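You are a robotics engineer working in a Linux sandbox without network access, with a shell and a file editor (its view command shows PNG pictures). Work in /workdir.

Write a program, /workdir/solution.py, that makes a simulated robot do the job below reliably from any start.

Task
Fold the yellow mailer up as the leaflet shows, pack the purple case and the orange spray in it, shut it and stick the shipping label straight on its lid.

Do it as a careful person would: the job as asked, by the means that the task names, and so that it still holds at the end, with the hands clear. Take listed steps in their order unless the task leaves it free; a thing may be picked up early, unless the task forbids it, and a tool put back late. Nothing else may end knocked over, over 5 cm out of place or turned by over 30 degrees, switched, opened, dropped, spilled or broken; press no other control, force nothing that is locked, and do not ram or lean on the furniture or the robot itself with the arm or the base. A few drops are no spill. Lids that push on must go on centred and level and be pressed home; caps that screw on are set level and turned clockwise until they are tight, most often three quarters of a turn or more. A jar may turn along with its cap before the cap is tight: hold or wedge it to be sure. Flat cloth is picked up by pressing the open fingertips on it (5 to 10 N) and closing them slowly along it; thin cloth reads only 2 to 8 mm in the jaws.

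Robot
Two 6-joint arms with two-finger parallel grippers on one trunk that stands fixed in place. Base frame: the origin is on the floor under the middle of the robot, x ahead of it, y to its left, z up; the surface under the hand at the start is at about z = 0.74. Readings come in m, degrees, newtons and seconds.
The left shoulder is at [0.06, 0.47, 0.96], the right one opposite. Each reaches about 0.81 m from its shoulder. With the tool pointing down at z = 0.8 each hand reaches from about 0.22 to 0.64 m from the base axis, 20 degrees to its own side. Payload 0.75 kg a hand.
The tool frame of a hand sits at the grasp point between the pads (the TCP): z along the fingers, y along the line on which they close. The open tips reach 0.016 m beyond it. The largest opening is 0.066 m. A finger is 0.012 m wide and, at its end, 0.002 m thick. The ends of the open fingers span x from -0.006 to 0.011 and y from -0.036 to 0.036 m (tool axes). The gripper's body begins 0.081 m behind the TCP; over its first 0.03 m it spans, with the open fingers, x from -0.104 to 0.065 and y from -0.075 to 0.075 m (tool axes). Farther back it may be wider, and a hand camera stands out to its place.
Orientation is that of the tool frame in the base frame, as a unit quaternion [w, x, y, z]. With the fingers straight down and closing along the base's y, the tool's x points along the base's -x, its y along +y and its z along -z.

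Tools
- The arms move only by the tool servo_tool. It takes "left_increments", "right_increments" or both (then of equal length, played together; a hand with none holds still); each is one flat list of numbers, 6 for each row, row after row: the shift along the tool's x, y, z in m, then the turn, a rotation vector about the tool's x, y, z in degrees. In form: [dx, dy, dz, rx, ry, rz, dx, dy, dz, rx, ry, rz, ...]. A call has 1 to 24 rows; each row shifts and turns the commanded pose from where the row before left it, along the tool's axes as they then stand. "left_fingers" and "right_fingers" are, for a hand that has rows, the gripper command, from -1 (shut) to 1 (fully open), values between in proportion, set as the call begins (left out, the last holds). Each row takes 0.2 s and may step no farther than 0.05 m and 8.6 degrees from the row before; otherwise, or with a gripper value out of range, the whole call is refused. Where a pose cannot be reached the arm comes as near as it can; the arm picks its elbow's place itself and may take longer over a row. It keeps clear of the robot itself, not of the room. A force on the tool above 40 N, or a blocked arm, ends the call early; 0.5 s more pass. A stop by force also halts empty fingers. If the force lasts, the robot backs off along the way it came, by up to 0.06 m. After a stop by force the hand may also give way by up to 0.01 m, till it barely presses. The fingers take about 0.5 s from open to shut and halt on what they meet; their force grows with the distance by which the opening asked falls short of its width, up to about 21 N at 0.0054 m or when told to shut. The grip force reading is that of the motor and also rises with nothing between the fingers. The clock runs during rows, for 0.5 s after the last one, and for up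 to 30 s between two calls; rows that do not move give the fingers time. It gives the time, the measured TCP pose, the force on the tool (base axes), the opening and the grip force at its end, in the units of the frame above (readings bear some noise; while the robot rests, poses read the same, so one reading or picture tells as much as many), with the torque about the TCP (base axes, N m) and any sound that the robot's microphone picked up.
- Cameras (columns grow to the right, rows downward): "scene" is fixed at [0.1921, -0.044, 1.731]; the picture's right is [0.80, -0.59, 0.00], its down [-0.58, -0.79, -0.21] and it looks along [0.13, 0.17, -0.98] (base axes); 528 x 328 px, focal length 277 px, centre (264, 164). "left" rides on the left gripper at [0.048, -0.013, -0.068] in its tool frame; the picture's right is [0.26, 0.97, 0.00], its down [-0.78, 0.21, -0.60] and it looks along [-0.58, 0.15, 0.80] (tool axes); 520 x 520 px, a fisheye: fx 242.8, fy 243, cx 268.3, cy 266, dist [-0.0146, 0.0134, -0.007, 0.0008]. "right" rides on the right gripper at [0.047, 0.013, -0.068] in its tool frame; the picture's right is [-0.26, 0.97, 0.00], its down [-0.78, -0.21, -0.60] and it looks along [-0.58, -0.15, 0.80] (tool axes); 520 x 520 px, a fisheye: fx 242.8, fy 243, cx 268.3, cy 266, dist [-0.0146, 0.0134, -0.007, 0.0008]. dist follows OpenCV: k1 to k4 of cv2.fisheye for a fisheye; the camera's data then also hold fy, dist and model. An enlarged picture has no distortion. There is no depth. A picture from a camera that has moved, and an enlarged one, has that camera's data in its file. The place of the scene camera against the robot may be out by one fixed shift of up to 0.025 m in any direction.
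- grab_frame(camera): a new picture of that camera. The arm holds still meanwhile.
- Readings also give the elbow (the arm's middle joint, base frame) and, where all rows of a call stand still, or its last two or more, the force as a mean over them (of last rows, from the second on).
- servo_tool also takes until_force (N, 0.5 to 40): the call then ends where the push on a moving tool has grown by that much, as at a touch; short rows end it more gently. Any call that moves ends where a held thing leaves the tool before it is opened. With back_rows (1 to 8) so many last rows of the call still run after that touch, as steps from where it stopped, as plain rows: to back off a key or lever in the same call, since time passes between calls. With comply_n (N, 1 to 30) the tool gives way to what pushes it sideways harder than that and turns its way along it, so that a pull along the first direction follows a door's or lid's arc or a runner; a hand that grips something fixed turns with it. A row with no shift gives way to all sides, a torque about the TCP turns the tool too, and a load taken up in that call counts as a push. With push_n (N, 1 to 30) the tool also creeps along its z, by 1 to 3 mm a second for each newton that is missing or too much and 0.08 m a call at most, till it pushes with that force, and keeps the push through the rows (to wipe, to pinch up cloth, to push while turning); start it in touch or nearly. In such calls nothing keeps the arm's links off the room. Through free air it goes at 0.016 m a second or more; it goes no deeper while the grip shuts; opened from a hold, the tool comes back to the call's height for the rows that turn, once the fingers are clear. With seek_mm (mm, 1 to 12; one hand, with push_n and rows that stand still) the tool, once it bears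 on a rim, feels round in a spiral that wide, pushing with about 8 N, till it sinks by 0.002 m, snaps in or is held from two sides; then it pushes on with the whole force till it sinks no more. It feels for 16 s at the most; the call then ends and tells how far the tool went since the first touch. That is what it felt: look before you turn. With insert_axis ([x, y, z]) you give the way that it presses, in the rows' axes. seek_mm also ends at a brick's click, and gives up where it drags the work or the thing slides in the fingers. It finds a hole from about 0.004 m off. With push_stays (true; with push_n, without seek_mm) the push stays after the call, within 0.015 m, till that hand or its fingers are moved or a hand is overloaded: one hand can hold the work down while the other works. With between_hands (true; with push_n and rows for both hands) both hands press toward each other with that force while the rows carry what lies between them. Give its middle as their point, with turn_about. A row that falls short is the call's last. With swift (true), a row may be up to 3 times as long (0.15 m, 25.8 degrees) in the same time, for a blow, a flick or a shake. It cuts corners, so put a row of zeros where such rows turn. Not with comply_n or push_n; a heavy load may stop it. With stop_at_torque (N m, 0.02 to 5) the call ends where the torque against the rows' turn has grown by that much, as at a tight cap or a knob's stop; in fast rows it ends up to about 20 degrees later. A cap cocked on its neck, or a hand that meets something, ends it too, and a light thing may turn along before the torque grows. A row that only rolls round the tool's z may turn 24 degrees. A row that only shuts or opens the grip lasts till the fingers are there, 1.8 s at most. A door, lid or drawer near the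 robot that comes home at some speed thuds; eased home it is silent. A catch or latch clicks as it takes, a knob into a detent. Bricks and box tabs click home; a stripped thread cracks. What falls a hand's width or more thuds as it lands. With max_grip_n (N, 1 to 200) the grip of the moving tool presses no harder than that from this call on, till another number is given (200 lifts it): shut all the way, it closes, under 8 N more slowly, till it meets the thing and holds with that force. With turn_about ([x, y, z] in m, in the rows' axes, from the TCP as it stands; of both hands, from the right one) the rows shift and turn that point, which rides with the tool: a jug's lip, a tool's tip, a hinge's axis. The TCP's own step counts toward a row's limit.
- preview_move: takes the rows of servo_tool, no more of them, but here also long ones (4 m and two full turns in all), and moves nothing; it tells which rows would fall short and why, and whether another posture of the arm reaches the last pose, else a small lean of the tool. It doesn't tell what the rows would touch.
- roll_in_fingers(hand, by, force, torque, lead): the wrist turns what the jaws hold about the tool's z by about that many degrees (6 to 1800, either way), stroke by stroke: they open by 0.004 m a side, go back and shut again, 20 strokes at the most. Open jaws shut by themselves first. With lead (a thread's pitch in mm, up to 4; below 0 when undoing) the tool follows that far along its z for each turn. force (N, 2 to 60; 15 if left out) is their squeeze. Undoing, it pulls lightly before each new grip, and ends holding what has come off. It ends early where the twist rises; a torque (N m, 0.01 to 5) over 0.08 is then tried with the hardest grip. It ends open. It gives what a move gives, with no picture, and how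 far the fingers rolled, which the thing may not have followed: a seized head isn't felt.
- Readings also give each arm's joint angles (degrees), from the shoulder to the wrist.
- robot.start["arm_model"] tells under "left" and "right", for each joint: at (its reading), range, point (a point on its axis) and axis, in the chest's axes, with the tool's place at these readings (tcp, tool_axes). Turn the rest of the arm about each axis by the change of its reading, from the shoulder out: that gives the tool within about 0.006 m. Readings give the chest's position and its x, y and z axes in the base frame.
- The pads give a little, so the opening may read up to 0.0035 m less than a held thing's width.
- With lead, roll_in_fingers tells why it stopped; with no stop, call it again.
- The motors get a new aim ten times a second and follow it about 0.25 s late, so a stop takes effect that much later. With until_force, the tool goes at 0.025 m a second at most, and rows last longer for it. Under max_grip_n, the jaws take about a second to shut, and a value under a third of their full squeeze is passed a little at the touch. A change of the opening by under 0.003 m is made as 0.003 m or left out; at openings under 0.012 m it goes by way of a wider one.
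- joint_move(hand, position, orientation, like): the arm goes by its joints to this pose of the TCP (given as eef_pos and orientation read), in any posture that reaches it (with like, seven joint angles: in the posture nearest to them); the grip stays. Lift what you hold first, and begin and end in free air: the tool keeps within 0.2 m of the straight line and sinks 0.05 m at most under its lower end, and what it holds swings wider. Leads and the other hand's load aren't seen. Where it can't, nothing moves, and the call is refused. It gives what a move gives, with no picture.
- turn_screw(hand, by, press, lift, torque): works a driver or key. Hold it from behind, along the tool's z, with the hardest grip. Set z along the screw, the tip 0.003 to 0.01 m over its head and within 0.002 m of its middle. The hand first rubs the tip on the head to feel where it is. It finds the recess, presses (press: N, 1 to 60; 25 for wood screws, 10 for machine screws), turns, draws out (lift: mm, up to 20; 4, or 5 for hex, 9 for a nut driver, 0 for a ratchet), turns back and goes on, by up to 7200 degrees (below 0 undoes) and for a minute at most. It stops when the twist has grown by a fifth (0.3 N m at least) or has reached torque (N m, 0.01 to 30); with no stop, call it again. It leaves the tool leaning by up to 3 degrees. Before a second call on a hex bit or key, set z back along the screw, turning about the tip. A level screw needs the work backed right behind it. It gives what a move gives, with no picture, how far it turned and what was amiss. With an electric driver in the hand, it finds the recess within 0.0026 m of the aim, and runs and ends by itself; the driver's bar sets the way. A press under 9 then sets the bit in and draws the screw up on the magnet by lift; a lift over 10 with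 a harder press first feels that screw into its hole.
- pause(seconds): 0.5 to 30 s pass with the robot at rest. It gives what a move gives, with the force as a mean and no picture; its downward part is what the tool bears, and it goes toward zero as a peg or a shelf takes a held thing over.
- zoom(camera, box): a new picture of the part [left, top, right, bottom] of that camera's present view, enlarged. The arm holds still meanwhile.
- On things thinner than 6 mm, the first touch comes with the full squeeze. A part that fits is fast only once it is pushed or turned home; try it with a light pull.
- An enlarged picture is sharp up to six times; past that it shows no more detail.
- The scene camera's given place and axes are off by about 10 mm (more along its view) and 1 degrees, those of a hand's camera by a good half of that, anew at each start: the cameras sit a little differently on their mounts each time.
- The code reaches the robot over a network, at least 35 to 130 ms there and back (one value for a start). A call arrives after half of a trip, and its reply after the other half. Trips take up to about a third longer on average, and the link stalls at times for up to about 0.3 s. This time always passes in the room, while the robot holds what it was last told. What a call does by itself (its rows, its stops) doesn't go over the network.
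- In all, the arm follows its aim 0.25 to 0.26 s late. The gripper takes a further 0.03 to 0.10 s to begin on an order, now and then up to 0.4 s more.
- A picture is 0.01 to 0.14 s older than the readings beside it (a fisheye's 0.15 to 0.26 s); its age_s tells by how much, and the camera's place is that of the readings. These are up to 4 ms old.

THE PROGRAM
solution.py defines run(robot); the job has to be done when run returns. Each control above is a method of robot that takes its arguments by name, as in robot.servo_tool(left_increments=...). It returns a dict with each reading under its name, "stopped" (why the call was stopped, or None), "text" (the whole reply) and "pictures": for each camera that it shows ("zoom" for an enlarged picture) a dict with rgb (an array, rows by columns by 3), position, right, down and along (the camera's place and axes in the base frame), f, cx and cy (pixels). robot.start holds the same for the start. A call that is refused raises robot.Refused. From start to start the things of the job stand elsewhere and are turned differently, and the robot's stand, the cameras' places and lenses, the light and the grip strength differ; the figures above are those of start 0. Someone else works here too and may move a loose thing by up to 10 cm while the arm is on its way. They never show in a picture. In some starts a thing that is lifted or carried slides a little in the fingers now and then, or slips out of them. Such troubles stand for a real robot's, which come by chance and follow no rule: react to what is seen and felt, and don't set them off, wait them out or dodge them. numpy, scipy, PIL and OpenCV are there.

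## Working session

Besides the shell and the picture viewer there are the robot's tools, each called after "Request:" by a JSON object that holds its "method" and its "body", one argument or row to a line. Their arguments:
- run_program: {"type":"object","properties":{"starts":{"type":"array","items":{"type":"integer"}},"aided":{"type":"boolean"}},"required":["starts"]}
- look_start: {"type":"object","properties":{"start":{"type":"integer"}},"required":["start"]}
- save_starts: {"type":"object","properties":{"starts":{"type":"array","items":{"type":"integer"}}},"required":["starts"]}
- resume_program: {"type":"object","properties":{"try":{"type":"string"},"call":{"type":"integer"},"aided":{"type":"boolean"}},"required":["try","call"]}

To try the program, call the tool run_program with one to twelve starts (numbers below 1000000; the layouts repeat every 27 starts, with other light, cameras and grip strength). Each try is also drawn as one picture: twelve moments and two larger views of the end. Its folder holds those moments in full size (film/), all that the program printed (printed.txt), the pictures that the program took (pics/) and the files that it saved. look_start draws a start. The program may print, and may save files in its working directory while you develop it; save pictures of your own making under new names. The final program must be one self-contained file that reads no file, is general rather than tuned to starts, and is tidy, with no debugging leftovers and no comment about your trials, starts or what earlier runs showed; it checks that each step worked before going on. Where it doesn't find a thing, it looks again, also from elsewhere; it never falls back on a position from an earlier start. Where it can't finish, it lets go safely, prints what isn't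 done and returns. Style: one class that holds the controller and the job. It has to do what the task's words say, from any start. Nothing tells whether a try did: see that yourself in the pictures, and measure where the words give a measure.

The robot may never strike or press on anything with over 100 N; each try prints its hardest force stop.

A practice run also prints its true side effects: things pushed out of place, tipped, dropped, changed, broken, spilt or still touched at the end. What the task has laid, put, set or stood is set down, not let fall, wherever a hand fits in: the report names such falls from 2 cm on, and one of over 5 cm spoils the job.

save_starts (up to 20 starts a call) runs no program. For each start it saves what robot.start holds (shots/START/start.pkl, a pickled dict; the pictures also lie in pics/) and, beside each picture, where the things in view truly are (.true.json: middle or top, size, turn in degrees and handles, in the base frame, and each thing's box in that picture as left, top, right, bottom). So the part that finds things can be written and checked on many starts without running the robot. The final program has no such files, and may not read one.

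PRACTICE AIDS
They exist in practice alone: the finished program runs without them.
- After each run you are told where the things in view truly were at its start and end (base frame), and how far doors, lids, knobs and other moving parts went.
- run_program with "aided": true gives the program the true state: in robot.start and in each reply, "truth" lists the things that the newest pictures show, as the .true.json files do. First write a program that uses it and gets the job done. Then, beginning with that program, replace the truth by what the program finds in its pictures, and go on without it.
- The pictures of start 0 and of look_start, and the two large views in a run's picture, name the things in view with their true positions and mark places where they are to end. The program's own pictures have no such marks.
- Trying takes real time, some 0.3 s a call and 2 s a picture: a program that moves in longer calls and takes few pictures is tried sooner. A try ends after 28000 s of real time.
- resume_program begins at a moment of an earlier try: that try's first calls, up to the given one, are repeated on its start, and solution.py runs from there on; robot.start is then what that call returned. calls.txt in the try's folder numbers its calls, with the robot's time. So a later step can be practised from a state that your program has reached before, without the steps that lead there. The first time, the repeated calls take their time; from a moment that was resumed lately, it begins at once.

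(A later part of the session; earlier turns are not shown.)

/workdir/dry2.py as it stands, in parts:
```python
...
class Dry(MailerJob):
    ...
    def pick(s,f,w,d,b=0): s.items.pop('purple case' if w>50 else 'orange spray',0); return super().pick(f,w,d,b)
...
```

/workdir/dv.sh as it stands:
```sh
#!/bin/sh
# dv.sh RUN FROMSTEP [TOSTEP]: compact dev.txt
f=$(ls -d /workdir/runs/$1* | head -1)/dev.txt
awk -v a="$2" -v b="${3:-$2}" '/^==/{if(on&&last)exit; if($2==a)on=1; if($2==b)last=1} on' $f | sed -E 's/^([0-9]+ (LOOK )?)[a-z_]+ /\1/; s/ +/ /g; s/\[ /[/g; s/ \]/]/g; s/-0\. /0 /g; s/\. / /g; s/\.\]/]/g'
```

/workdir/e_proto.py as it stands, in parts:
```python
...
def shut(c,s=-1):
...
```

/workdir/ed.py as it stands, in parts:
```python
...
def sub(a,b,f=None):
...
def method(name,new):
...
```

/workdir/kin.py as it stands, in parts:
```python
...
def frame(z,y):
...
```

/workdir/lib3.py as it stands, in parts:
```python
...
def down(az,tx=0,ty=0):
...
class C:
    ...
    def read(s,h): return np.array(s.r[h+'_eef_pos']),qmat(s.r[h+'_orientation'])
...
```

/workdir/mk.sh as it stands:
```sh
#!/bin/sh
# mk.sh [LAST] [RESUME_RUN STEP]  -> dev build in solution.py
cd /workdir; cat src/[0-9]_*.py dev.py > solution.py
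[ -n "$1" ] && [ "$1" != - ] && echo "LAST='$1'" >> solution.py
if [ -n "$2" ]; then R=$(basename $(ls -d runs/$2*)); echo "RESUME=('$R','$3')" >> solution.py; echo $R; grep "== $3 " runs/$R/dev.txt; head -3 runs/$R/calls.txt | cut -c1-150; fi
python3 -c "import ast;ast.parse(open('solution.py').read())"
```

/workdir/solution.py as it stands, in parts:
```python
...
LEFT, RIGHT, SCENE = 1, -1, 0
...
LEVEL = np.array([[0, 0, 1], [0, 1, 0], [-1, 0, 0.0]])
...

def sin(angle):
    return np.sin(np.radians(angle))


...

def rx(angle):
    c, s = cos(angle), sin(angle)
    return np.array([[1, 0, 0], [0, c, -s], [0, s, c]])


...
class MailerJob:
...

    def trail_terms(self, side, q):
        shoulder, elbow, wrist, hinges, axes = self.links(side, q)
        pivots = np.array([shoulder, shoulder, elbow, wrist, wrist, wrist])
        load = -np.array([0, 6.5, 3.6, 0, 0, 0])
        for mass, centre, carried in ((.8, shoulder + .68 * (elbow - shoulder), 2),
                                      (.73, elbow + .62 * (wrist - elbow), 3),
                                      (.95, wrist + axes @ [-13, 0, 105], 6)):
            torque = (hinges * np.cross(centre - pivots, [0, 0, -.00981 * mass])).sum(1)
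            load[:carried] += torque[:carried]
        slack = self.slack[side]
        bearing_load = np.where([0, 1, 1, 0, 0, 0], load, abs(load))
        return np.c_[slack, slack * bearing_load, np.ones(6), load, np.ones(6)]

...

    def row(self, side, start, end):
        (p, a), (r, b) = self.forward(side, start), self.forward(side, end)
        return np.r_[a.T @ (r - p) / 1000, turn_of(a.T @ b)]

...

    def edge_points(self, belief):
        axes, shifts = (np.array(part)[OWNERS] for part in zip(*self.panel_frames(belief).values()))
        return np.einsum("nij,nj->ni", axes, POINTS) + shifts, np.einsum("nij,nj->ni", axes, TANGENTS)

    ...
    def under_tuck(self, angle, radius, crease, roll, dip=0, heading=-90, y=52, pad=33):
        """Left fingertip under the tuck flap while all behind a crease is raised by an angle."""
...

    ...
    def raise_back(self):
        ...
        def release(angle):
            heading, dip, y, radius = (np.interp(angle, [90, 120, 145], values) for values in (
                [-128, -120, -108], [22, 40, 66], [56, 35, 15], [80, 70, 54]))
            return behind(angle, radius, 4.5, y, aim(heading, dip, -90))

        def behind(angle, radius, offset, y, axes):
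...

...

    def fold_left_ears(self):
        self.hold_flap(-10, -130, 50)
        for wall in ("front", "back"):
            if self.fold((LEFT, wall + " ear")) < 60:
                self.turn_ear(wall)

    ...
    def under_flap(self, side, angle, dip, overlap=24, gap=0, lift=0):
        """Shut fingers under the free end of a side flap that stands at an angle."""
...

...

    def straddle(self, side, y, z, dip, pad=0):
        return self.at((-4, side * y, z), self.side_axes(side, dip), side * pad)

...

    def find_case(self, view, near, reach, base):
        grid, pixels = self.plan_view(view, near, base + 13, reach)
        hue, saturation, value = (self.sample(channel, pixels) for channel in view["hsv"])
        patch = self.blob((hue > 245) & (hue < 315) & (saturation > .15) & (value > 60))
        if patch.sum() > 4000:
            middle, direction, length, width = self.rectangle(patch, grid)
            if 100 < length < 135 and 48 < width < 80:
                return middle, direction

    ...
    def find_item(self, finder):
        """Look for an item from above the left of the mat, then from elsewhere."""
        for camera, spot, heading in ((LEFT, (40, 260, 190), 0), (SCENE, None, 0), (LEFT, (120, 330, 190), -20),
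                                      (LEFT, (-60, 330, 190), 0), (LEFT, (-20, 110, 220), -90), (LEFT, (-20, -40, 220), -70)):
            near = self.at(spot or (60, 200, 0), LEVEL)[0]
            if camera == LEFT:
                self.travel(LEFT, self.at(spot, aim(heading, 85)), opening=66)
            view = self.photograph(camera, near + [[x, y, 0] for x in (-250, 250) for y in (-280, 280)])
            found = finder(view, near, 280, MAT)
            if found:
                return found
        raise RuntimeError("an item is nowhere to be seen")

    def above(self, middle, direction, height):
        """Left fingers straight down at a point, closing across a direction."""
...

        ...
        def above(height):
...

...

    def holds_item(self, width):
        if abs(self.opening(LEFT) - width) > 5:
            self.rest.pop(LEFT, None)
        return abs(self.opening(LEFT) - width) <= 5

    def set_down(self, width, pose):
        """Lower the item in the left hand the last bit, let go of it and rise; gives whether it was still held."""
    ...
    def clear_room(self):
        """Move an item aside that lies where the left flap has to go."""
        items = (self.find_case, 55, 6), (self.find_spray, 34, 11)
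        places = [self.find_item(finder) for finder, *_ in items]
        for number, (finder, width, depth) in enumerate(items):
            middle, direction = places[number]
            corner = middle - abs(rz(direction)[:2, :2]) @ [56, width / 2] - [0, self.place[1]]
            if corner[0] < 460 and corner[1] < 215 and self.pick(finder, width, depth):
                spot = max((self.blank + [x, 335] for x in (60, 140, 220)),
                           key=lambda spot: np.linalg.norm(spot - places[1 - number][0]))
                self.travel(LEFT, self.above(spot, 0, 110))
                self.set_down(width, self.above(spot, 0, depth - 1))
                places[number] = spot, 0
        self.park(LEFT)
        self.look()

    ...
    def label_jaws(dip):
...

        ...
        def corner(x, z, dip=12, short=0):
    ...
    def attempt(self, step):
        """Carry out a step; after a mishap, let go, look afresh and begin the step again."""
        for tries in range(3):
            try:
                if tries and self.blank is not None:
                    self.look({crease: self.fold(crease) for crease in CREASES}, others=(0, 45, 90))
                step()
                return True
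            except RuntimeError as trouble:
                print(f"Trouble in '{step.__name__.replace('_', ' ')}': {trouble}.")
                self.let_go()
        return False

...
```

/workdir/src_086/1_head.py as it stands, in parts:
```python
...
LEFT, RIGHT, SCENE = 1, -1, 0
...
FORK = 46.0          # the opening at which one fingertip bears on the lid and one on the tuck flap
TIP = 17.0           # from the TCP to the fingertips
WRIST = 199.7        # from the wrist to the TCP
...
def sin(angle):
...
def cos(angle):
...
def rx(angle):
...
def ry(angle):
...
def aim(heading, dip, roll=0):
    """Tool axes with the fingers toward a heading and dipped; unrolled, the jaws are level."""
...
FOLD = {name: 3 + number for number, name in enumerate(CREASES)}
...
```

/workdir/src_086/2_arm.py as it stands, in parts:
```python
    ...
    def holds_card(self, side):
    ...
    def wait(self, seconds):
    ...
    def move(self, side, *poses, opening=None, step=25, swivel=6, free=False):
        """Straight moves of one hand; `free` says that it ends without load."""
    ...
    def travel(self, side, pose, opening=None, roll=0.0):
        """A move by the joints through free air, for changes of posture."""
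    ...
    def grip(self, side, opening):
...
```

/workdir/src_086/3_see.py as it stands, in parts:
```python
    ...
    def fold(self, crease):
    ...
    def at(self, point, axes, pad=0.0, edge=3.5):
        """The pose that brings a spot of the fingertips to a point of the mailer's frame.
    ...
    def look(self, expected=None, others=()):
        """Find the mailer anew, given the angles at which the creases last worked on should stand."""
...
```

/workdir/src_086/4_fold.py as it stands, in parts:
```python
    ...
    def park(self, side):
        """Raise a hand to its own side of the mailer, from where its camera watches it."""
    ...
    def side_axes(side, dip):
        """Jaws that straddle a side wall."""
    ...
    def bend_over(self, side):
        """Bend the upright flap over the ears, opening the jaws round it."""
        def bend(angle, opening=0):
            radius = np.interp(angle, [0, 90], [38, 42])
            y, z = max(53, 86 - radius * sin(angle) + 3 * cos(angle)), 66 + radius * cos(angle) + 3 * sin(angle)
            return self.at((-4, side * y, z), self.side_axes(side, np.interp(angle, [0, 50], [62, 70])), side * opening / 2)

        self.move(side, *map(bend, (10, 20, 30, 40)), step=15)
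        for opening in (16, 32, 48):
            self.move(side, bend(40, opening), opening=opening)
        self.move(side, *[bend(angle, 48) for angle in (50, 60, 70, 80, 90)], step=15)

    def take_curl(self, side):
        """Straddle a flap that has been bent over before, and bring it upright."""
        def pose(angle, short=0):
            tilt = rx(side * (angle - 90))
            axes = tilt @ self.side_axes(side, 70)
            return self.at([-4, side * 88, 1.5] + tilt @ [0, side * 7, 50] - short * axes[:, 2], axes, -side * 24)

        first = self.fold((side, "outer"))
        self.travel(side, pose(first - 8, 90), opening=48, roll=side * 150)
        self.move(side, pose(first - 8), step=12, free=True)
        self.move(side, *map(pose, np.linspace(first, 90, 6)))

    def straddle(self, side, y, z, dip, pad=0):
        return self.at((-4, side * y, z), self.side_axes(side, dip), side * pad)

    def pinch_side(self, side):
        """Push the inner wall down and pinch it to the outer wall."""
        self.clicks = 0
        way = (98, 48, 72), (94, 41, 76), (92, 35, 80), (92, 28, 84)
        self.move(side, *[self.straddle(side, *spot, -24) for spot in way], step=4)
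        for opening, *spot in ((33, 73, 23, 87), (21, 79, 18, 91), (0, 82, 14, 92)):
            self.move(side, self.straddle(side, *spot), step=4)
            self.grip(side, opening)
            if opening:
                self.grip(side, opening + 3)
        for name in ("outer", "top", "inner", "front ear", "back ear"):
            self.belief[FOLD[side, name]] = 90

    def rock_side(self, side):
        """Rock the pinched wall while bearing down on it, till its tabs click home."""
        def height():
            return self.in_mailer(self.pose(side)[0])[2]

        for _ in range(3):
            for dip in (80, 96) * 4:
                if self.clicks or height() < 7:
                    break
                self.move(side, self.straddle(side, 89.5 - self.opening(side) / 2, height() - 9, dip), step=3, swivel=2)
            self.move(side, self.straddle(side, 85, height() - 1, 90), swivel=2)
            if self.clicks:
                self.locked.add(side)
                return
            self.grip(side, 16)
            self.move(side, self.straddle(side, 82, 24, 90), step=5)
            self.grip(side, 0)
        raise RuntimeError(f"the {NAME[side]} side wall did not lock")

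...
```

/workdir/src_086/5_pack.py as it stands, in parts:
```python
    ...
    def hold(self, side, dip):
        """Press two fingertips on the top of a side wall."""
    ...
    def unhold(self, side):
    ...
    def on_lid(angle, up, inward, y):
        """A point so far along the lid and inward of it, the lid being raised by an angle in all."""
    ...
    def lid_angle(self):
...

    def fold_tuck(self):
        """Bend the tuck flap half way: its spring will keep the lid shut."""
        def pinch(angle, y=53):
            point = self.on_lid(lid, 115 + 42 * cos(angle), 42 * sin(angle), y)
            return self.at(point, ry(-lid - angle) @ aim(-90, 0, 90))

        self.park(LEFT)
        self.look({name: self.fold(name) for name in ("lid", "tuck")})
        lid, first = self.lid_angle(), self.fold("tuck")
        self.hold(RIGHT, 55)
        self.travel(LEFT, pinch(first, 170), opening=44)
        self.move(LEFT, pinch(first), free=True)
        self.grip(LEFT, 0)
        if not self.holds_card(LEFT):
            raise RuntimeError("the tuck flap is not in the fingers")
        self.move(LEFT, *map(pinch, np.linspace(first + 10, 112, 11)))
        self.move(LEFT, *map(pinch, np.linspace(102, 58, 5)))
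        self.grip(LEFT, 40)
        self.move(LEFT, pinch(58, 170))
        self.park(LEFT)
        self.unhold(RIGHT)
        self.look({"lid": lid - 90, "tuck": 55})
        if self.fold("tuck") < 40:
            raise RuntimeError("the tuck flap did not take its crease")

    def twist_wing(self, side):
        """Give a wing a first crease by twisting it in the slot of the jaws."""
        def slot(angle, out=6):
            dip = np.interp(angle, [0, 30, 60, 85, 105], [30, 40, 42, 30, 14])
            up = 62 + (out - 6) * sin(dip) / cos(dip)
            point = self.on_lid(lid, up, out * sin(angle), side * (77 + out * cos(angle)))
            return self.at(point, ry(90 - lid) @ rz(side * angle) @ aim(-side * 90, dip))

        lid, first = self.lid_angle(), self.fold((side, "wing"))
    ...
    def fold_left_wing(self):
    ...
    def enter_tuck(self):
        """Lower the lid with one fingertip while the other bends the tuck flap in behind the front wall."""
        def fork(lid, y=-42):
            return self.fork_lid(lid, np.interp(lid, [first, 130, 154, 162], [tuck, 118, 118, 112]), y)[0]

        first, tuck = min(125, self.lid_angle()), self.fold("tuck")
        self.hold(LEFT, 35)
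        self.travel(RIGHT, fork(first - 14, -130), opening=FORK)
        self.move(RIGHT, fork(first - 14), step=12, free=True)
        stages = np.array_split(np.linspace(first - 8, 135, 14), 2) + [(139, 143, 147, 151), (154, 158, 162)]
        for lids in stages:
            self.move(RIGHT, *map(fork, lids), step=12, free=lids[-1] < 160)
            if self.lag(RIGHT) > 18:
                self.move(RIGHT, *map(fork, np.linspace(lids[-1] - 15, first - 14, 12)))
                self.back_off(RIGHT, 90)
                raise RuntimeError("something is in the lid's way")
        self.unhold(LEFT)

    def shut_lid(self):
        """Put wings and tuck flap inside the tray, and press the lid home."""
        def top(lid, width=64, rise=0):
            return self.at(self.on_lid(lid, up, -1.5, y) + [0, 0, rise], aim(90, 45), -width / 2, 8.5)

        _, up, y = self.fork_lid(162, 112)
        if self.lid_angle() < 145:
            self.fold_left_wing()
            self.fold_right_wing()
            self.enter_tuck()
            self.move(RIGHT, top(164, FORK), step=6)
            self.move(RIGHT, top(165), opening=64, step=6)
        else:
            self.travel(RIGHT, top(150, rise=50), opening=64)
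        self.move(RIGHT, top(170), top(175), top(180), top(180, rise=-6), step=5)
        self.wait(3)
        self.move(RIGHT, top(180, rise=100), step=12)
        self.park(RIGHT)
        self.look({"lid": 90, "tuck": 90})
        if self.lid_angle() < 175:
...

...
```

```bash
cd /workdir && cat > e1.py <<'E'
from ed import *
method('take_curl','''
    def take_curl(self, side):
        """Straddle a flap that has been bent over before, and push it upright with the outer finger."""
        def pose(angle, opening=66, short=0):
            axes = self.side_axes(side, np.interp(angle, [50, 90], [48, 70]))
            spot = [-4, side * 88, 1.5] + rx(side * (angle - 90)) @ [0, side * 7, 50]
            return self.at(spot - short * axes[:, 2], axes, -side * opening / 2)

        first = self.fold((side, "outer"))
        self.travel(side, pose(first - 8, short=90), opening=66, roll=side * 150)
        self.move(side, pose(first - 8), step=12, free=True)
        self.move(side, *map(pose, np.linspace(first, 90, 6)))
        self.move(side, pose(90, 48), opening=48)
''')
sub('''        self.move(side, *[bend(angle, 48) for angle in (50, 60, 70, 80, 90)], step=15)
''','''        self.belief[[FOLD[side, name] for name in ("outer", "top", "inner")]] = CURL
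        self.move(side, *[bend(angle, 48) for angle in (50, 60, 70, 80, 90)], step=15)
''')
sub('''        for name in ("outer", "top", "inner", "front ear", "back ear"):
            self.belief[FOLD[side, name]] = 90
''','')
sub('''                self.locked.add(side)
''','''                self.locked.add(side)
                self.belief[[FOLD[side, name] for name in ("outer", "top", "inner", "front ear", "back ear")]] = 90
''')
sub('''TIP = 17.0 ''','''CURL = 50, 55, 45    # the folds to which a side flap springs back once it has been bent over
TIP = 17.0 ''')
method('fold_tuck','''
    def fold_tuck(self):
        """Bend the tuck flap half way: its spring will keep the lid shut.

        A lid that hangs forward is first bent back, or it would give way when the flap is tucked in.
        """
        def pinch(lid, bend, y=53):
            point = self.on_lid(lid, 115 + 42 * cos(bend), 42 * sin(bend), y)
            return self.at(point, ry(-lid - bend) @ aim(-90, 0, 90))

        self.park(LEFT)
        self.look({name: self.fold(name) for name in ("lid", "tuck")})
        lid, first = self.lid_angle(), self.fold("tuck")
        self.hold(RIGHT, 55)
        self.travel(LEFT, pinch(lid, first, 170), opening=44)
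        self.move(LEFT, pinch(lid, first), free=True)
        self.grip(LEFT, 0)
        if not self.holds_card(LEFT):
            raise RuntimeError("the tuck flap is not in the fingers")
        if lid > 90:
            self.move(LEFT, *[pinch(angle, first) for angle in np.linspace(lid, 30, 14)])
            self.wait(4)
            lid = 65
        self.move(LEFT, *[pinch(lid, bend) for bend in np.linspace(first + 10, 112, 11)])
        self.move(LEFT, *[pinch(lid, bend) for bend in np.linspace(102, 58, 5)])
        self.grip(LEFT, 40)
        self.move(LEFT, pinch(lid, 58, 170))
        self.park(LEFT)
        self.unhold(RIGHT)
        self.look({"lid": lid - 90, "tuck": 55})
        if self.fold("tuck") < 40:
            raise RuntimeError("the tuck flap did not take its crease")
''')
sub('''        if self.lid_angle() < 145:
            self.fold_left_wing()
''','''        if self.lid_angle() < 160:
            if self.lid_angle() > 90:
                self.fold_tuck()
            self.fold_left_wing()
''')
sub('''first, tuck = min(125, self.lid_angle()), self.fold("tuck")''','''first, tuck = self.lid_angle(), self.fold("tuck")''')
sub('''self.travel(RIGHT, top(150, rise=50), opening=64)''','''self.travel(RIGHT, top(160, rise=50), opening=64)''')
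E
python3 e1.py && sh mk.sh shut_lid 086_start28 shut_lid; grep -h "^END fold_right_wing\|LOOK fold_right_wing" runs/08[3-6]*/dev.txt | grep -o " lid=[-0-9]*/" | sort | uniq -c | tr '\n' ' '
```

```text
086_start28
== shut_lid from call 494
== shut_lid from call 516
== shut_lid from call 545
1 0.9 s joint_move
2 2.5 s servo_tool
3 3.7 s pause
      3  lid=-26/       3  lid=-27/       3  lid=-28/ 
```

Request:
{"method": "resume_program", "body": {
  "try": "086_start28",
  "call": 545,
  "aided": true
}}

```text
start 28: the program ran to its end; ended at 1269 s after 41 calls; force stops 0; side effects: none; picture: runs/087_start28/film.png
truly, at the start (base frame, m): yellow mailer middle [0.3, 0.076, 0.749], turned -90.0 degrees; purple case middle [0.345, 0.369, 0.759], turned 180.0 degrees; yellow mailer inside top [0.304, 0.076, 0.751], turned -90.0 degrees; orange spray middle [0.531, 0.421, 0.765], turned 62.0 degrees; shipping label middle [0.41, -0.236, 0.823], turned -90.0 degrees; yellow mailer right outer wall middle [0.3, -0.044, 0.749], turned to 0.0 degrees (shut 90.0, open 0.0); yellow mailer right wall top middle [0.3, -0.079, 0.749], turned to -0.0 degrees (shut 90.0, open 0.0); yellow mailer right inner wall middle [0.3, -0.113, 0.749], turned to -0.0 degrees (shut 90.0, open 0.0); yellow mailer right front ear middle [0.211, -0.035, 0.749], turned to -0.0 degrees (shut 90.0, open 0.0); yellow mailer right back ear middle [0.389, -0.035, 0.749], turned to 0.0 degrees (shut 90.0, open 0.0); yellow mailer front wall middle [0.21, 0.076, 0.749], turned to 0.0 degrees (shut 90.0, open 0.0); yellow mailer back wall middle [0.391, 0.076, 0.749], turned to -0.0 degrees (shut 90.0, open 0.0); packing board middle [0.392, 0.076, 0.744], turned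 -90.0 degrees; yellow mailer left inner wall middle [0.3, 0.265, 0.749], turned to -0.0 degrees (shut 90.0, open 0.0); yellow mailer right lid wing middle [0.48, -0.024, 0.749], turned to 0.0 degrees (shut 90.0, open 0.0); yellow mailer left wall top middle [0.3, 0.231, 0.749], turned to -0.0 degrees (shut 90.0, open 0.0)
truly, at the end (base frame, m): shipping label middle [0.412, -0.236, 0.823], turned -90.0 degrees; yellow mailer left wall top middle [0.403, 0.18, 0.813], turned to 88.3 degrees (shut 90.0, open 0.0); yellow mailer left outer wall middle [0.403, 0.184, 0.781], turned to 89.6 degrees (shut 90.0, open 0.0); yellow mailer left inner wall middle [0.404, 0.177, 0.782], turned to 91.0 degrees (shut 90.0, open 0.0); yellow mailer left lid wing middle [0.406, 0.17, 0.787], turned to 94.9 degrees (shut 90.0, open 0.0); yellow mailer right wall top middle [0.424, 0.011, 0.813], turned to 81.8 degrees (shut 90.0, open 0.0); yellow mailer right outer wall middle [0.425, 0.008, 0.781], turned to 89.6 degrees (shut 90.0, open 0.0); label feeder middle [0.455, -0.236, 0.785], turned -90.0 degrees; yellow mailer right inner wall middle [0.424, 0.015, 0.782], turned to 97.5 degrees (shut 90.0, open 0.0); yellow mailer right lid wing middle [0.424, 0.022, 0.787], turned to 95.9 degrees (shut 90.0, open 0.0); yellow mailer lid middle [0.414, 0.096, 0.81], turned to 91.5 degrees (shut 90.0, open 0.0); yellow mailer front wall middle [0.355, 0.089, 0.781], turned to 89.6 degrees (shut 90.0, open 0.0); yellow mailer tuck flap middle [0.358, 0.089, 0.78], turned to 88.1 degrees (shut 90.0, open 0.0); yellow mailer back wall middle [0.472, 0.103, 0.781], turned to 90.8 degrees (shut 90.0, open 0.0); packing board middle [0.394, 0.076, 0.744], turned -90.0 degrees; folded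 blue t-shirt middle [0.73, -0.313, 0.771], turned -89.0 degrees
truly, parts that move: yellow mailer right outer wall turns from 90 (shut) to 0 (open) degrees: 0 at the start, -0.1 to 90.4 on the way, 89.6 at the end; yellow mailer right wall top turns from 90 (shut) to 0 (open) degrees: -0 at the start, -0 to 99.6 on the way, 81.8 at the end; yellow mailer right inner wall turns from 90 (shut) to 0 (open) degrees: -0 at the start, -0.1 to 103.7 on the way, 97.5 at the end; yellow mailer right front ear turns from 90 (shut) to 0 (open) degrees: -0 at the start, -68.1 to 142.3 on the way, 89.5 at the end; yellow mailer right back ear turns from 90 (shut) to 0 (open) degrees: 0 at the start, -24.7 to 144.3 on the way, 89.5 at the end; yellow mailer front wall turns from 90 (shut) to 0 (open) degrees: 0 at the start, 0 to 159.5 on the way, 89.6 at the end; yellow mailer back wall turns from 90 (shut) to 0 (open) degrees: -0 at the start, -0 to 146.6 on the way, 90.8 at the end; yellow mailer left inner wall turns from 90 (shut) to 0 (open) degrees: -0 at the start, -0 to 109.8 on the way, 91 at the end
The mailer is folded, packed, shut and labelled.
```

```bash
cd /workdir && sh mk.sh close_right_side 086_start30 close_right_side
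```

```text
086_start30
== close_right_side from call 314
== close_right_side from call 349
== close_right_side from call 385
1 0.8 s joint_move
2 2.4 s servo_tool
3 3.5 s pause
```

Request:
{"method": "resume_program", "body": {
  "try": "086_start30",
  "call": 385,
  "aided": true
}}

```text
start 30: the program ran to its end; ended at 863 s after 22 calls; force stops 1, the hardest at 40 N; side effects: order box left side is still touched; order box left inner is still touched; picture: runs/088_start30/film.png
truly, at the start (base frame, m): yellow mailer middle [0.3, 0.126, 0.749], turned -90.0 degrees; purple case middle [0.412, 0.466, 0.759], turned -26.0 degrees; yellow mailer inside top [0.304, 0.126, 0.751], turned -90.0 degrees; orange spray middle [0.546, 0.51, 0.765], turned -14.0 degrees; shipping label middle [0.41, -0.186, 0.823], turned -90.0 degrees; yellow mailer right outer wall middle [0.3, 0.006, 0.749], turned to 0.0 degrees (shut 90.0, open 0.0); yellow mailer right wall top middle [0.3, -0.029, 0.749], turned to -0.0 degrees (shut 90.0, open 0.0); yellow mailer right front ear middle [0.211, 0.015, 0.749], turned to -0.0 degrees (shut 90.0, open 0.0); yellow mailer right inner wall middle [0.3, -0.063, 0.749], turned to -0.0 degrees (shut 90.0, open 0.0); yellow mailer right back ear middle [0.389, 0.015, 0.749], turned to 0.0 degrees (shut 90.0, open 0.0); yellow mailer front wall middle [0.21, 0.126, 0.749], turned to 0.0 degrees (shut 90.0, open 0.0); yellow mailer back wall middle [0.391, 0.126, 0.749], turned to -0.0 degrees (shut 90.0, open 0.0); yellow mailer left inner wall middle [0.3, 0.315, 0.749], turned to -0.0 degrees (shut 90.0, open 0.0); packing board middle [0.392, 0.126, 0.744], turned -90.0 degrees; yellow mailer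 left wall top middle [0.3, 0.281, 0.749], turned to -0.0 degrees (shut 90.0, open 0.0); yellow mailer left outer wall middle [0.3, 0.246, 0.749], turned to 0.0 degrees (shut 90.0, open 0.0)
truly, at the end (base frame, m): yellow mailer middle [0.397, 0.097, 0.749], turned -89.0 degrees; purple case middle [0.413, 0.466, 0.759], turned -26.0 degrees; yellow mailer inside top [0.401, 0.097, 0.751], turned -89.0 degrees; orange spray middle [0.547, 0.51, 0.765], turned -14.0 degrees; shipping label middle [0.411, -0.186, 0.823], turned -90.0 degrees; yellow mailer left outer wall middle [0.395, 0.185, 0.781], turned to 90.0 degrees (shut 90.0, open 0.0); yellow mailer left inner wall middle [0.395, 0.178, 0.782], turned to 97.8 degrees (shut 90.0, open 0.0); yellow mailer left front ear middle [0.361, 0.181, 0.78], turned to 89.6 degrees (shut 90.0, open 0.0); yellow mailer left wall top middle [0.395, 0.181, 0.813], turned to 82.7 degrees (shut 90.0, open 0.0); yellow mailer left back ear middle [0.427, 0.182, 0.78], turned to 89.6 degrees (shut 90.0, open 0.0); packing board middle [0.393, 0.126, 0.744], turned -90.0 degrees; yellow mailer front wall middle [0.337, 0.095, 0.781], turned to 89.0 degrees (shut 90.0, open 0.0); yellow mailer back wall middle [0.455, 0.098, 0.781], turned to 90.2 degrees (shut 90.0, open 0.0); yellow mailer left lid wing middle [0.482, 0.199, 0.863], turned to -0.0 degrees (shut 90.0, open 0.0); yellow mailer lid middle [0.483, 0.098, 0.863], turned to -29.4 degrees (shut 90.0, open 0.0); yellow mailer right inner wall middle [0.398, 0.015, 0.783], turned to 99.2 degrees (shut 90.0, open 0.0)
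truly, parts that move: yellow mailer right outer wall turns from 90 (shut) to 0 (open) degrees: 0 at the start, -0.1 to 90.4 on the way, 89.6 at the end; yellow mailer right wall top turns from 90 (shut) to 0 (open) degrees: -0 at the start, -0 to 99.6 on the way, 80.1 at the end; yellow mailer right front ear turns from 90 (shut) to 0 (open) degrees: -0 at the start, -63.4 to 145 on the way, 89.5 at the end; yellow mailer right inner wall turns from 90 (shut) to 0 (open) degrees: -0 at the start, -0.1 to 111 on the way, 99.2 at the end; yellow mailer right back ear turns from 90 (shut) to 0 (open) degrees: 0 at the start, -23.6 to 144.8 on the way, 89.5 at the end; yellow mailer front wall turns from 90 (shut) to 0 (open) degrees: 0 at the start, 0 to 158 on the way, 89 at the end; yellow mailer back wall turns from 90 (shut) to 0 (open) degrees: -0 at the start, -0 to 146.2 on the way, 90.2 at the end; yellow mailer left inner wall turns from 90 (shut) to 0 (open) degrees: -0 at the start, -0 to 110.5 on the way, 97.8 at the end
The mailer is folded, packed, shut and labelled.
```

```bash
cd /workdir && sh dv.sh 088 close_right_side | cut -c1-170 | head -24; cat runs/088_start30/printed.txt | head
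```

```text
== close_right_side from call 385
386 l[-7 84 129] e[1 -1 -1]f F[-11 10 -2] op29.2 M[-0.3 1.4 0.4]
387 l[-8 85 14] e[-1 0 0]f F[1 -1 4] op29.2 M[-0.3 1.4 0.4]
388 l[-8 84 13] e[-1 -1 -1] F[3 -3 6] op8.2 M[0.7 -0.6 0.4] Lt=82
389 r[-31 -167 113] e[0 0 0]f F[2 0 5] op66.0 M[0.7 -0.6 0.4]
390 r[-12 -107 48] e[1 0 0]f F[-5 -8 6] op66.0 M[0.7 -0.6 0.4]
391 r[-11 -65 60] e[-1 -1 -1] F[-8 -14 2] op66.0 M[0.7 0.4 0.4] Rfe=89 Ro=86 Rbe=89
392 r[-9 -73 56] e[0 -1 -3] F[9 14 -5] op48.1 M[0.7 1.4 0.4] Ro=84
393 r[-7 -68 30] e[1 0 1] F[-8 -16 3] op48.3 M[0.7 1.4 0.4] Ri=68 Ro=87 Rt=66
394 r[-8 -70 25] e[0 3 3] F[-5 -10 4] op48.1 M[0.7 1.4 0.4] Ri=74
395 r[-6 -73 24] e[1 0 1] F[-6 -12 5] op31.5 M[1.7 2.4 0.4] Ri=80 Ro=90 Rt=72
396 r[-6 -72 23] e[1 1 1] F[-9 -17 4] op35.9 M[1.7 2.4 0.4] Ri=78 Ro=88
397 r[-8 -78 19] e[-1 1 2] F[-8 -16 3] op35.5 M[1.7 2.4 0.4] Ri=84
398 r[-8 -79 18] e[-1 0 1] F[-10 -19 4] op21.1 M[1.7 2.4 0.4] Ri=90 Ro=90 Rt=76
399 r[-8 -78 18] e[-1 1 1] F[-5 -11 4] op24.3 M[1.7 2.4 0.4] Ri=87 Ro=89
400 r[-8 -78 17] e[0 4 4] F[-4 -9 4] op24.1 M[1.7 2.4 0.4]
401 r[-5 -82 16] e[2 0 3] F[-3 -5 9] op8.3 M[3.7 5.4 0.4] Ri=111 Ro=90 Rt=69
402 r[-5 -81 16] e[2 4 10] F[10 18 0] op11.7 M[3.7 4.4 0.4] Rt=66
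403 HEARD heard: click, click
403 r[-4 -84 15] e[3 -1 9] F[-11 -25 11] op9.0 M[3.7 3.4 1.4] Ri=100 Rt=80
404 r[-6 -85 15] e[2 0 2] F[12 19 -6] op8.3 M[2.7 3.4 0.4]
404 NOTE rocks 2
405 r[-7 -85 13] e[0 0 1] F[10 20 -6] op28.2 M[2.7 3.4 0.4]
406 r[-32 -83 100] e[-2 2 1]f F[2 4 -5] op28.2 M[2.7 3.4 0.4]
The mailer is folded, packed, shut and labelled.
```

```bash
cd /workdir && cat src/[0-9]_*.py > /tmp/f.py; awk 'length>120{print FNR": "length": "$0}' /tmp/f.py; python3 -m pyflakes /tmp/f.py 2>&1 | head; python3 - <<'E'
import re,ast
s=open('/tmp/f.py').read(); t=ast.parse(s)
names=[n.name for n in ast.walk(t) if isinstance(n,ast.FunctionDef)]+re.findall(r'^([A-Z_]+)\b',s,re.M)
print([n for n in set(names) if len(re.findall(r'\b'+n+r'\b',s))<2])
print([ (n.name,n.end_lineno-n.lineno) for n in ast.walk(t) if isinstance(n,ast.FunctionDef) and n.end_lineno-n.lineno>28])
c=[n for n in t.body if isinstance(n,ast.ClassDef)][0]
print([n.name for n in c.body if isinstance(n,ast.FunctionDef) and not ast.get_docstring(n)])
E
```

```text
611: 121:         weight = (gap < 3 * allowed + 3 * scale + 8) / (1 + (miss / allowed) ** 2) ** 2 / (4 * allowed ** 2 + scale ** 2)
832: 121:         self.move(LEFT, *[self.under_tuck(b, 205, 59, b) for b in (85, 70, 55)], self.under_tuck(45, 205, 59, 45, pad=0))
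916: 121:             radius, heading, dip, offset, across = (np.interp(angle, [40, 65, 85, 110, 125, 140], values) for values in (
919: 127:             return behind(angle, radius, offset + gap, y or across, aim(heading, dip, np.interp(angle, [65, 105], [-50, -90])))
927: 129:             return at((59 + radius * cos(angle) + offset * sin(angle), y, 1.5 + radius * sin(angle) - offset * cos(angle)), axes)
937: 121:             self.move(LEFT, *map(release, np.linspace(150, 95, 7)), release(76), at((115, 110, 120), aim(-120, 25, -70)),
939: 125:             self.look({"front": self.fold("front"), "back": 86, "lid": 0, (LEFT, "back ear"): -10, (RIGHT, "back ear"): -10})
1118: 124:             return self.at((-4, side * y, z), self.side_axes(side, np.interp(angle, [0, 50], [62, 70])), side * opening / 2)
1176: 123:             return self.under_flap(LEFT, angle, np.interp(angle, [30, 90], [38, 62]), np.interp(angle, [25, 45], [14, 24]))
1323: 126:                                       (LEFT, (-60, 330, 190), 0), (LEFT, (-20, 110, 220), -90), (LEFT, (-20, -40, 220), -70)):
1662: 129:         self.move(RIGHT, self.at((-30, -40, 150), self.label_jaws(12)), self.at((-30, -28, 115), self.label_jaws(12)), free=True)
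python3.13: No module named pyflakes
['run', '__init__']
[('raise_back', 31), ('crease_left_side', 31), ('fold_tuck', 30)]
['__init__', 'pose', 'aimed', 'opening', 'holds_card', 'holds_wall', 'trail_terms', 'call', 'wait', 'row', 'move_both', 'grip', 'place', 'fold', 'in_mailer', 'edge_points', 'sample', 'project', 'leave_wall', 'fold_left_ears', 'straddle', 'find_case', 'inside', 'holds_item', 'pack_case', 'pack_spray', 'unhold', 'lid_angle', 'fold_left_wing', 'fold_right_wing', 'label_jaws', 'steps', 'work']
```

```bash
cd /workdir && cat > e2.py <<'E'
from ed import *
sub('''        weight = (gap < 3 * allowed + 3 * scale + 8) / (1 + (miss / allowed) ** 2) ** 2 / (4 * allowed ** 2 + scale ** 2)
''','''        paired = gap < 3 * allowed + 3 * scale + 8
        weight = paired / (1 + (miss / allowed) ** 2) ** 2 / (4 * allowed ** 2 + scale ** 2)
''')
sub('''        self.move(LEFT, *[self.under_tuck(b, 205, 59, b) for b in (85, 70, 55)], self.under_tuck(45, 205, 59, 45, pad=0))
''','''        self.move(LEFT, *[self.under_tuck(b, 205, 59, b) for b in (85, 70, 55)],
                  self.under_tuck(45, 205, 59, 45, pad=0))
''')
sub('''            radius, heading, dip, offset, across = (np.interp(angle, [40, 65, 85, 110, 125, 140], values) for values in (
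                [192, 188, 170, 130, 100, 54], [-88, -108, -122, -122, -118, -108], [14, 4, 8, 28, 44, 66],
                [15, 8, 5, 4.5, 4.5, 4.5], [56, 52, 46, 35, 25, 15]))
            return behind(angle, radius, offset + gap, y or across, aim(heading, dip, np.interp(angle, [65, 105], [-50, -90])))
''','''            radius, heading, dip, offset, across = blend(
                angle, [40, 65, 85, 110, 125, 140], [192, 188, 170, 130, 100, 54], [-88, -108, -122, -122, -118, -108],
                [14, 4, 8, 28, 44, 66], [15, 8, 5, 4.5, 4.5, 4.5], [56, 52, 46, 35, 25, 15])
            roll = np.interp(angle, [65, 105], [-50, -90])
            return behind(angle, radius, offset + gap, y or across, aim(heading, dip, roll))
''')
sub('''            heading, dip, y, radius = (np.interp(angle, [90, 120, 145], values) for values in (
                [-128, -120, -108], [22, 40, 66], [56, 35, 15], [80, 70, 54]))
''','''            heading, dip, y, radius = blend(
                angle, [90, 120, 145], [-128, -120, -108], [22, 40, 66], [56, 35, 15], [80, 70, 54])
''')
sub('''def rx(angle):''','''def blend(x, knots, *tables):
    """The value at x of each table that is given at the knots."""
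    return [np.interp(x, knots, table) for table in tables]


def rx(angle):''')
sub('''            return at((59 + radius * cos(angle) + offset * sin(angle), y, 1.5 + radius * sin(angle) - offset * cos(angle)), axes)
''','''            return at([59, y, 1.5] + ry(-angle) @ [radius, 0, -offset], axes)
''')
sub('''            self.move(LEFT, *map(release, np.linspace(150, 95, 7)), release(76), at((115, 110, 120), aim(-120, 25, -70)),
                      at((105, 170, 170), aim(-100, 20, -40)))
            self.look({"front": self.fold("front"), "back": 86, "lid": 0, (LEFT, "back ear"): -10, (RIGHT, "back ear"): -10})
''','''            self.move(LEFT, *map(release, np.linspace(150, 95, 7)), release(76),
                      at((115, 110, 120), aim(-120, 25, -70)), at((105, 170, 170), aim(-100, 20, -40)))
            self.look({"front": self.fold("front"), "back": 86, "lid": 0,
                       (LEFT, "back ear"): -10, (RIGHT, "back ear"): -10})
''')
sub('''            return self.at((-4, side * y, z), self.side_axes(side, np.interp(angle, [0, 50], [62, 70])), side * opening / 2)
''','''            return self.straddle(side, y, z, np.interp(angle, [0, 50], [62, 70]), opening / 2)
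''')
sub('''            return self.under_flap(LEFT, angle, np.interp(angle, [30, 90], [38, 62]), np.interp(angle, [25, 45], [14, 24]))
''','''            dip, overlap = np.interp(angle, [30, 90], [38, 62]), np.interp(angle, [25, 45], [14, 24])
            return self.under_flap(LEFT, angle, dip, overlap)
''')
sub('''        for camera, spot, heading in ((LEFT, (40, 260, 190), 0), (SCENE, None, 0), (LEFT, (120, 330, 190), -20),
                                      (LEFT, (-60, 330, 190), 0), (LEFT, (-20, 110, 220), -90), (LEFT, (-20, -40, 220), -70)):
            near = self.at(spot or (60, 200, 0), LEVEL)[0]
''','''        for camera, spot, heading in LOOKOUTS:
            near = self.at(spot, LEVEL)[0]
''')
sub('''

def sin(angle):''','''
# From where an item is looked for, one after the other: camera, place in the mailer's frame and heading.
LOOKOUTS = [(LEFT, (40, 260, 190), 0), (SCENE, (60, 200, 0), 0), (LEFT, (120, 330, 190), -20),
            (LEFT, (-60, 330, 190), 0), (LEFT, (-20, 110, 220), -90), (LEFT, (-20, -40, 220), -70)]


def sin(angle):''')
sub('''        self.move(RIGHT, self.at((-30, -40, 150), self.label_jaws(12)), self.at((-30, -28, 115), self.label_jaws(12)), free=True)
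''','''        shown = self.label_jaws(12)
        self.move(RIGHT, self.at((-30, -40, 150), shown), self.at((-30, -28, 115), shown), free=True)
''')
sub('''            if corner[0] < 460 and corner[1] < 215 and self.pick(finder, width, depth):
                spot = max((self.blank + [x, 335] for x in (60, 140, 220)),
                           key=lambda spot: np.linalg.norm(spot - places[1 - number][0]))
                self.travel(LEFT, self.above(spot, 0, 110))
                self.set_down(width, self.above(spot, 0, depth - 1))
                places[number] = spot, 0
''','''            if corner[0] > 460 or corner[1] > 215:
                continue
            if not any(self.pick(finder, width, depth) for _ in range(2)):
                raise RuntimeError("an item in the flap's way was not picked up")
            spot = max((self.blank + [x, 335] for x in (60, 140, 220)),
                       key=lambda spot: np.linalg.norm(spot - places[1 - number][0]))
            self.travel(LEFT, self.above(spot, 0, 110))
            if not self.set_down(width, self.above(spot, 0, depth - 1)):
                raise RuntimeError("an item has slipped out of the fingers")
            places[number] = spot, 0
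''')
sub('''            except RuntimeError as trouble:
                print(f"Trouble''','''            except (RuntimeError, ValueError) as trouble:
                print(f"Trouble''')
for a,d in {
 'def trail_terms(self, side, q):':"For each joint, the terms of which its trail is made up.",
 'def row(self, side, start, end):':"The servo row that leads from one set of joints to another.",
 'def edge_points(self, belief):':"The edge points of all panels and their directions, in the base frame.",
 'def straddle(self, side, y, z, dip, pad=0):':"The pose with one finger on each side of a side wall.",
 'def find_case(self, view, near, reach, base):':"The case's middle and the direction of its long side, if it lies within reach of a point.",
 'def holds_item(self, width):':"Whether the left jaws still stand at an item's width; a lost item needs no setting down.",
 'def fold_left_ears(self):':"Fold both left ears in while the right hand holds the blank.",
 }.items(): sub('    '+a+'\n','    '+a+'\n        """'+d+'"""\n')
E
python3 e2.py && cat src/[0-9]_*.py > /tmp/f.py; awk 'length>120{print FNR": "length": "$0}' /tmp/f.py; python3 dry2.py 0 13 8 25; cp /tmp/f.py solution.py; rm -rf src_086; cp -r src src_089; wc solution.py; grep -n -i "truth\|open(\|pickle\|aided" solution.py
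```

```text
crease_walls r.mount/platform=2@32[13 0 8] r.q5=6@4[13] l.wrist/basket=7@21[13] r.lean=-1@8[8]
raise_front r.body/feeder=-4@16[0 8] l.cam/r mount=2@6[8 25 13+]
fold_left_ears l.mount/Lw=3@6[0 25 8+] l.mount/lid=3@6[13 0 8+] l.f/F=0@6[25 13 8+] l.f/Lw=4@14[13 8 0+] l.body/Lw=7@13[8 0 25+]
crease_left_side r.lean=-1@6[8] r.jump=-20@7[8]
close_left_side l.clamp=-73@4[8 13 0+] r.cam/feeder=1@27[0 8 25] l.cam/case=8@4[8]
fold_right_ears r.cam/feeder=8@3[0 8 25] r.lean=-4@2[8]
close_right_side r.clamp=-77@3[0 13 25+] l.rail/r rail=-2@15[25 8 0+]
shut_lid r.rail/feeder=2@4[25 8]
stick_label r.f/feeder=5@8[25 8 0+] l.f/r f=5@16[8 0 13+]
 1799 10898 91700 solution.py
```

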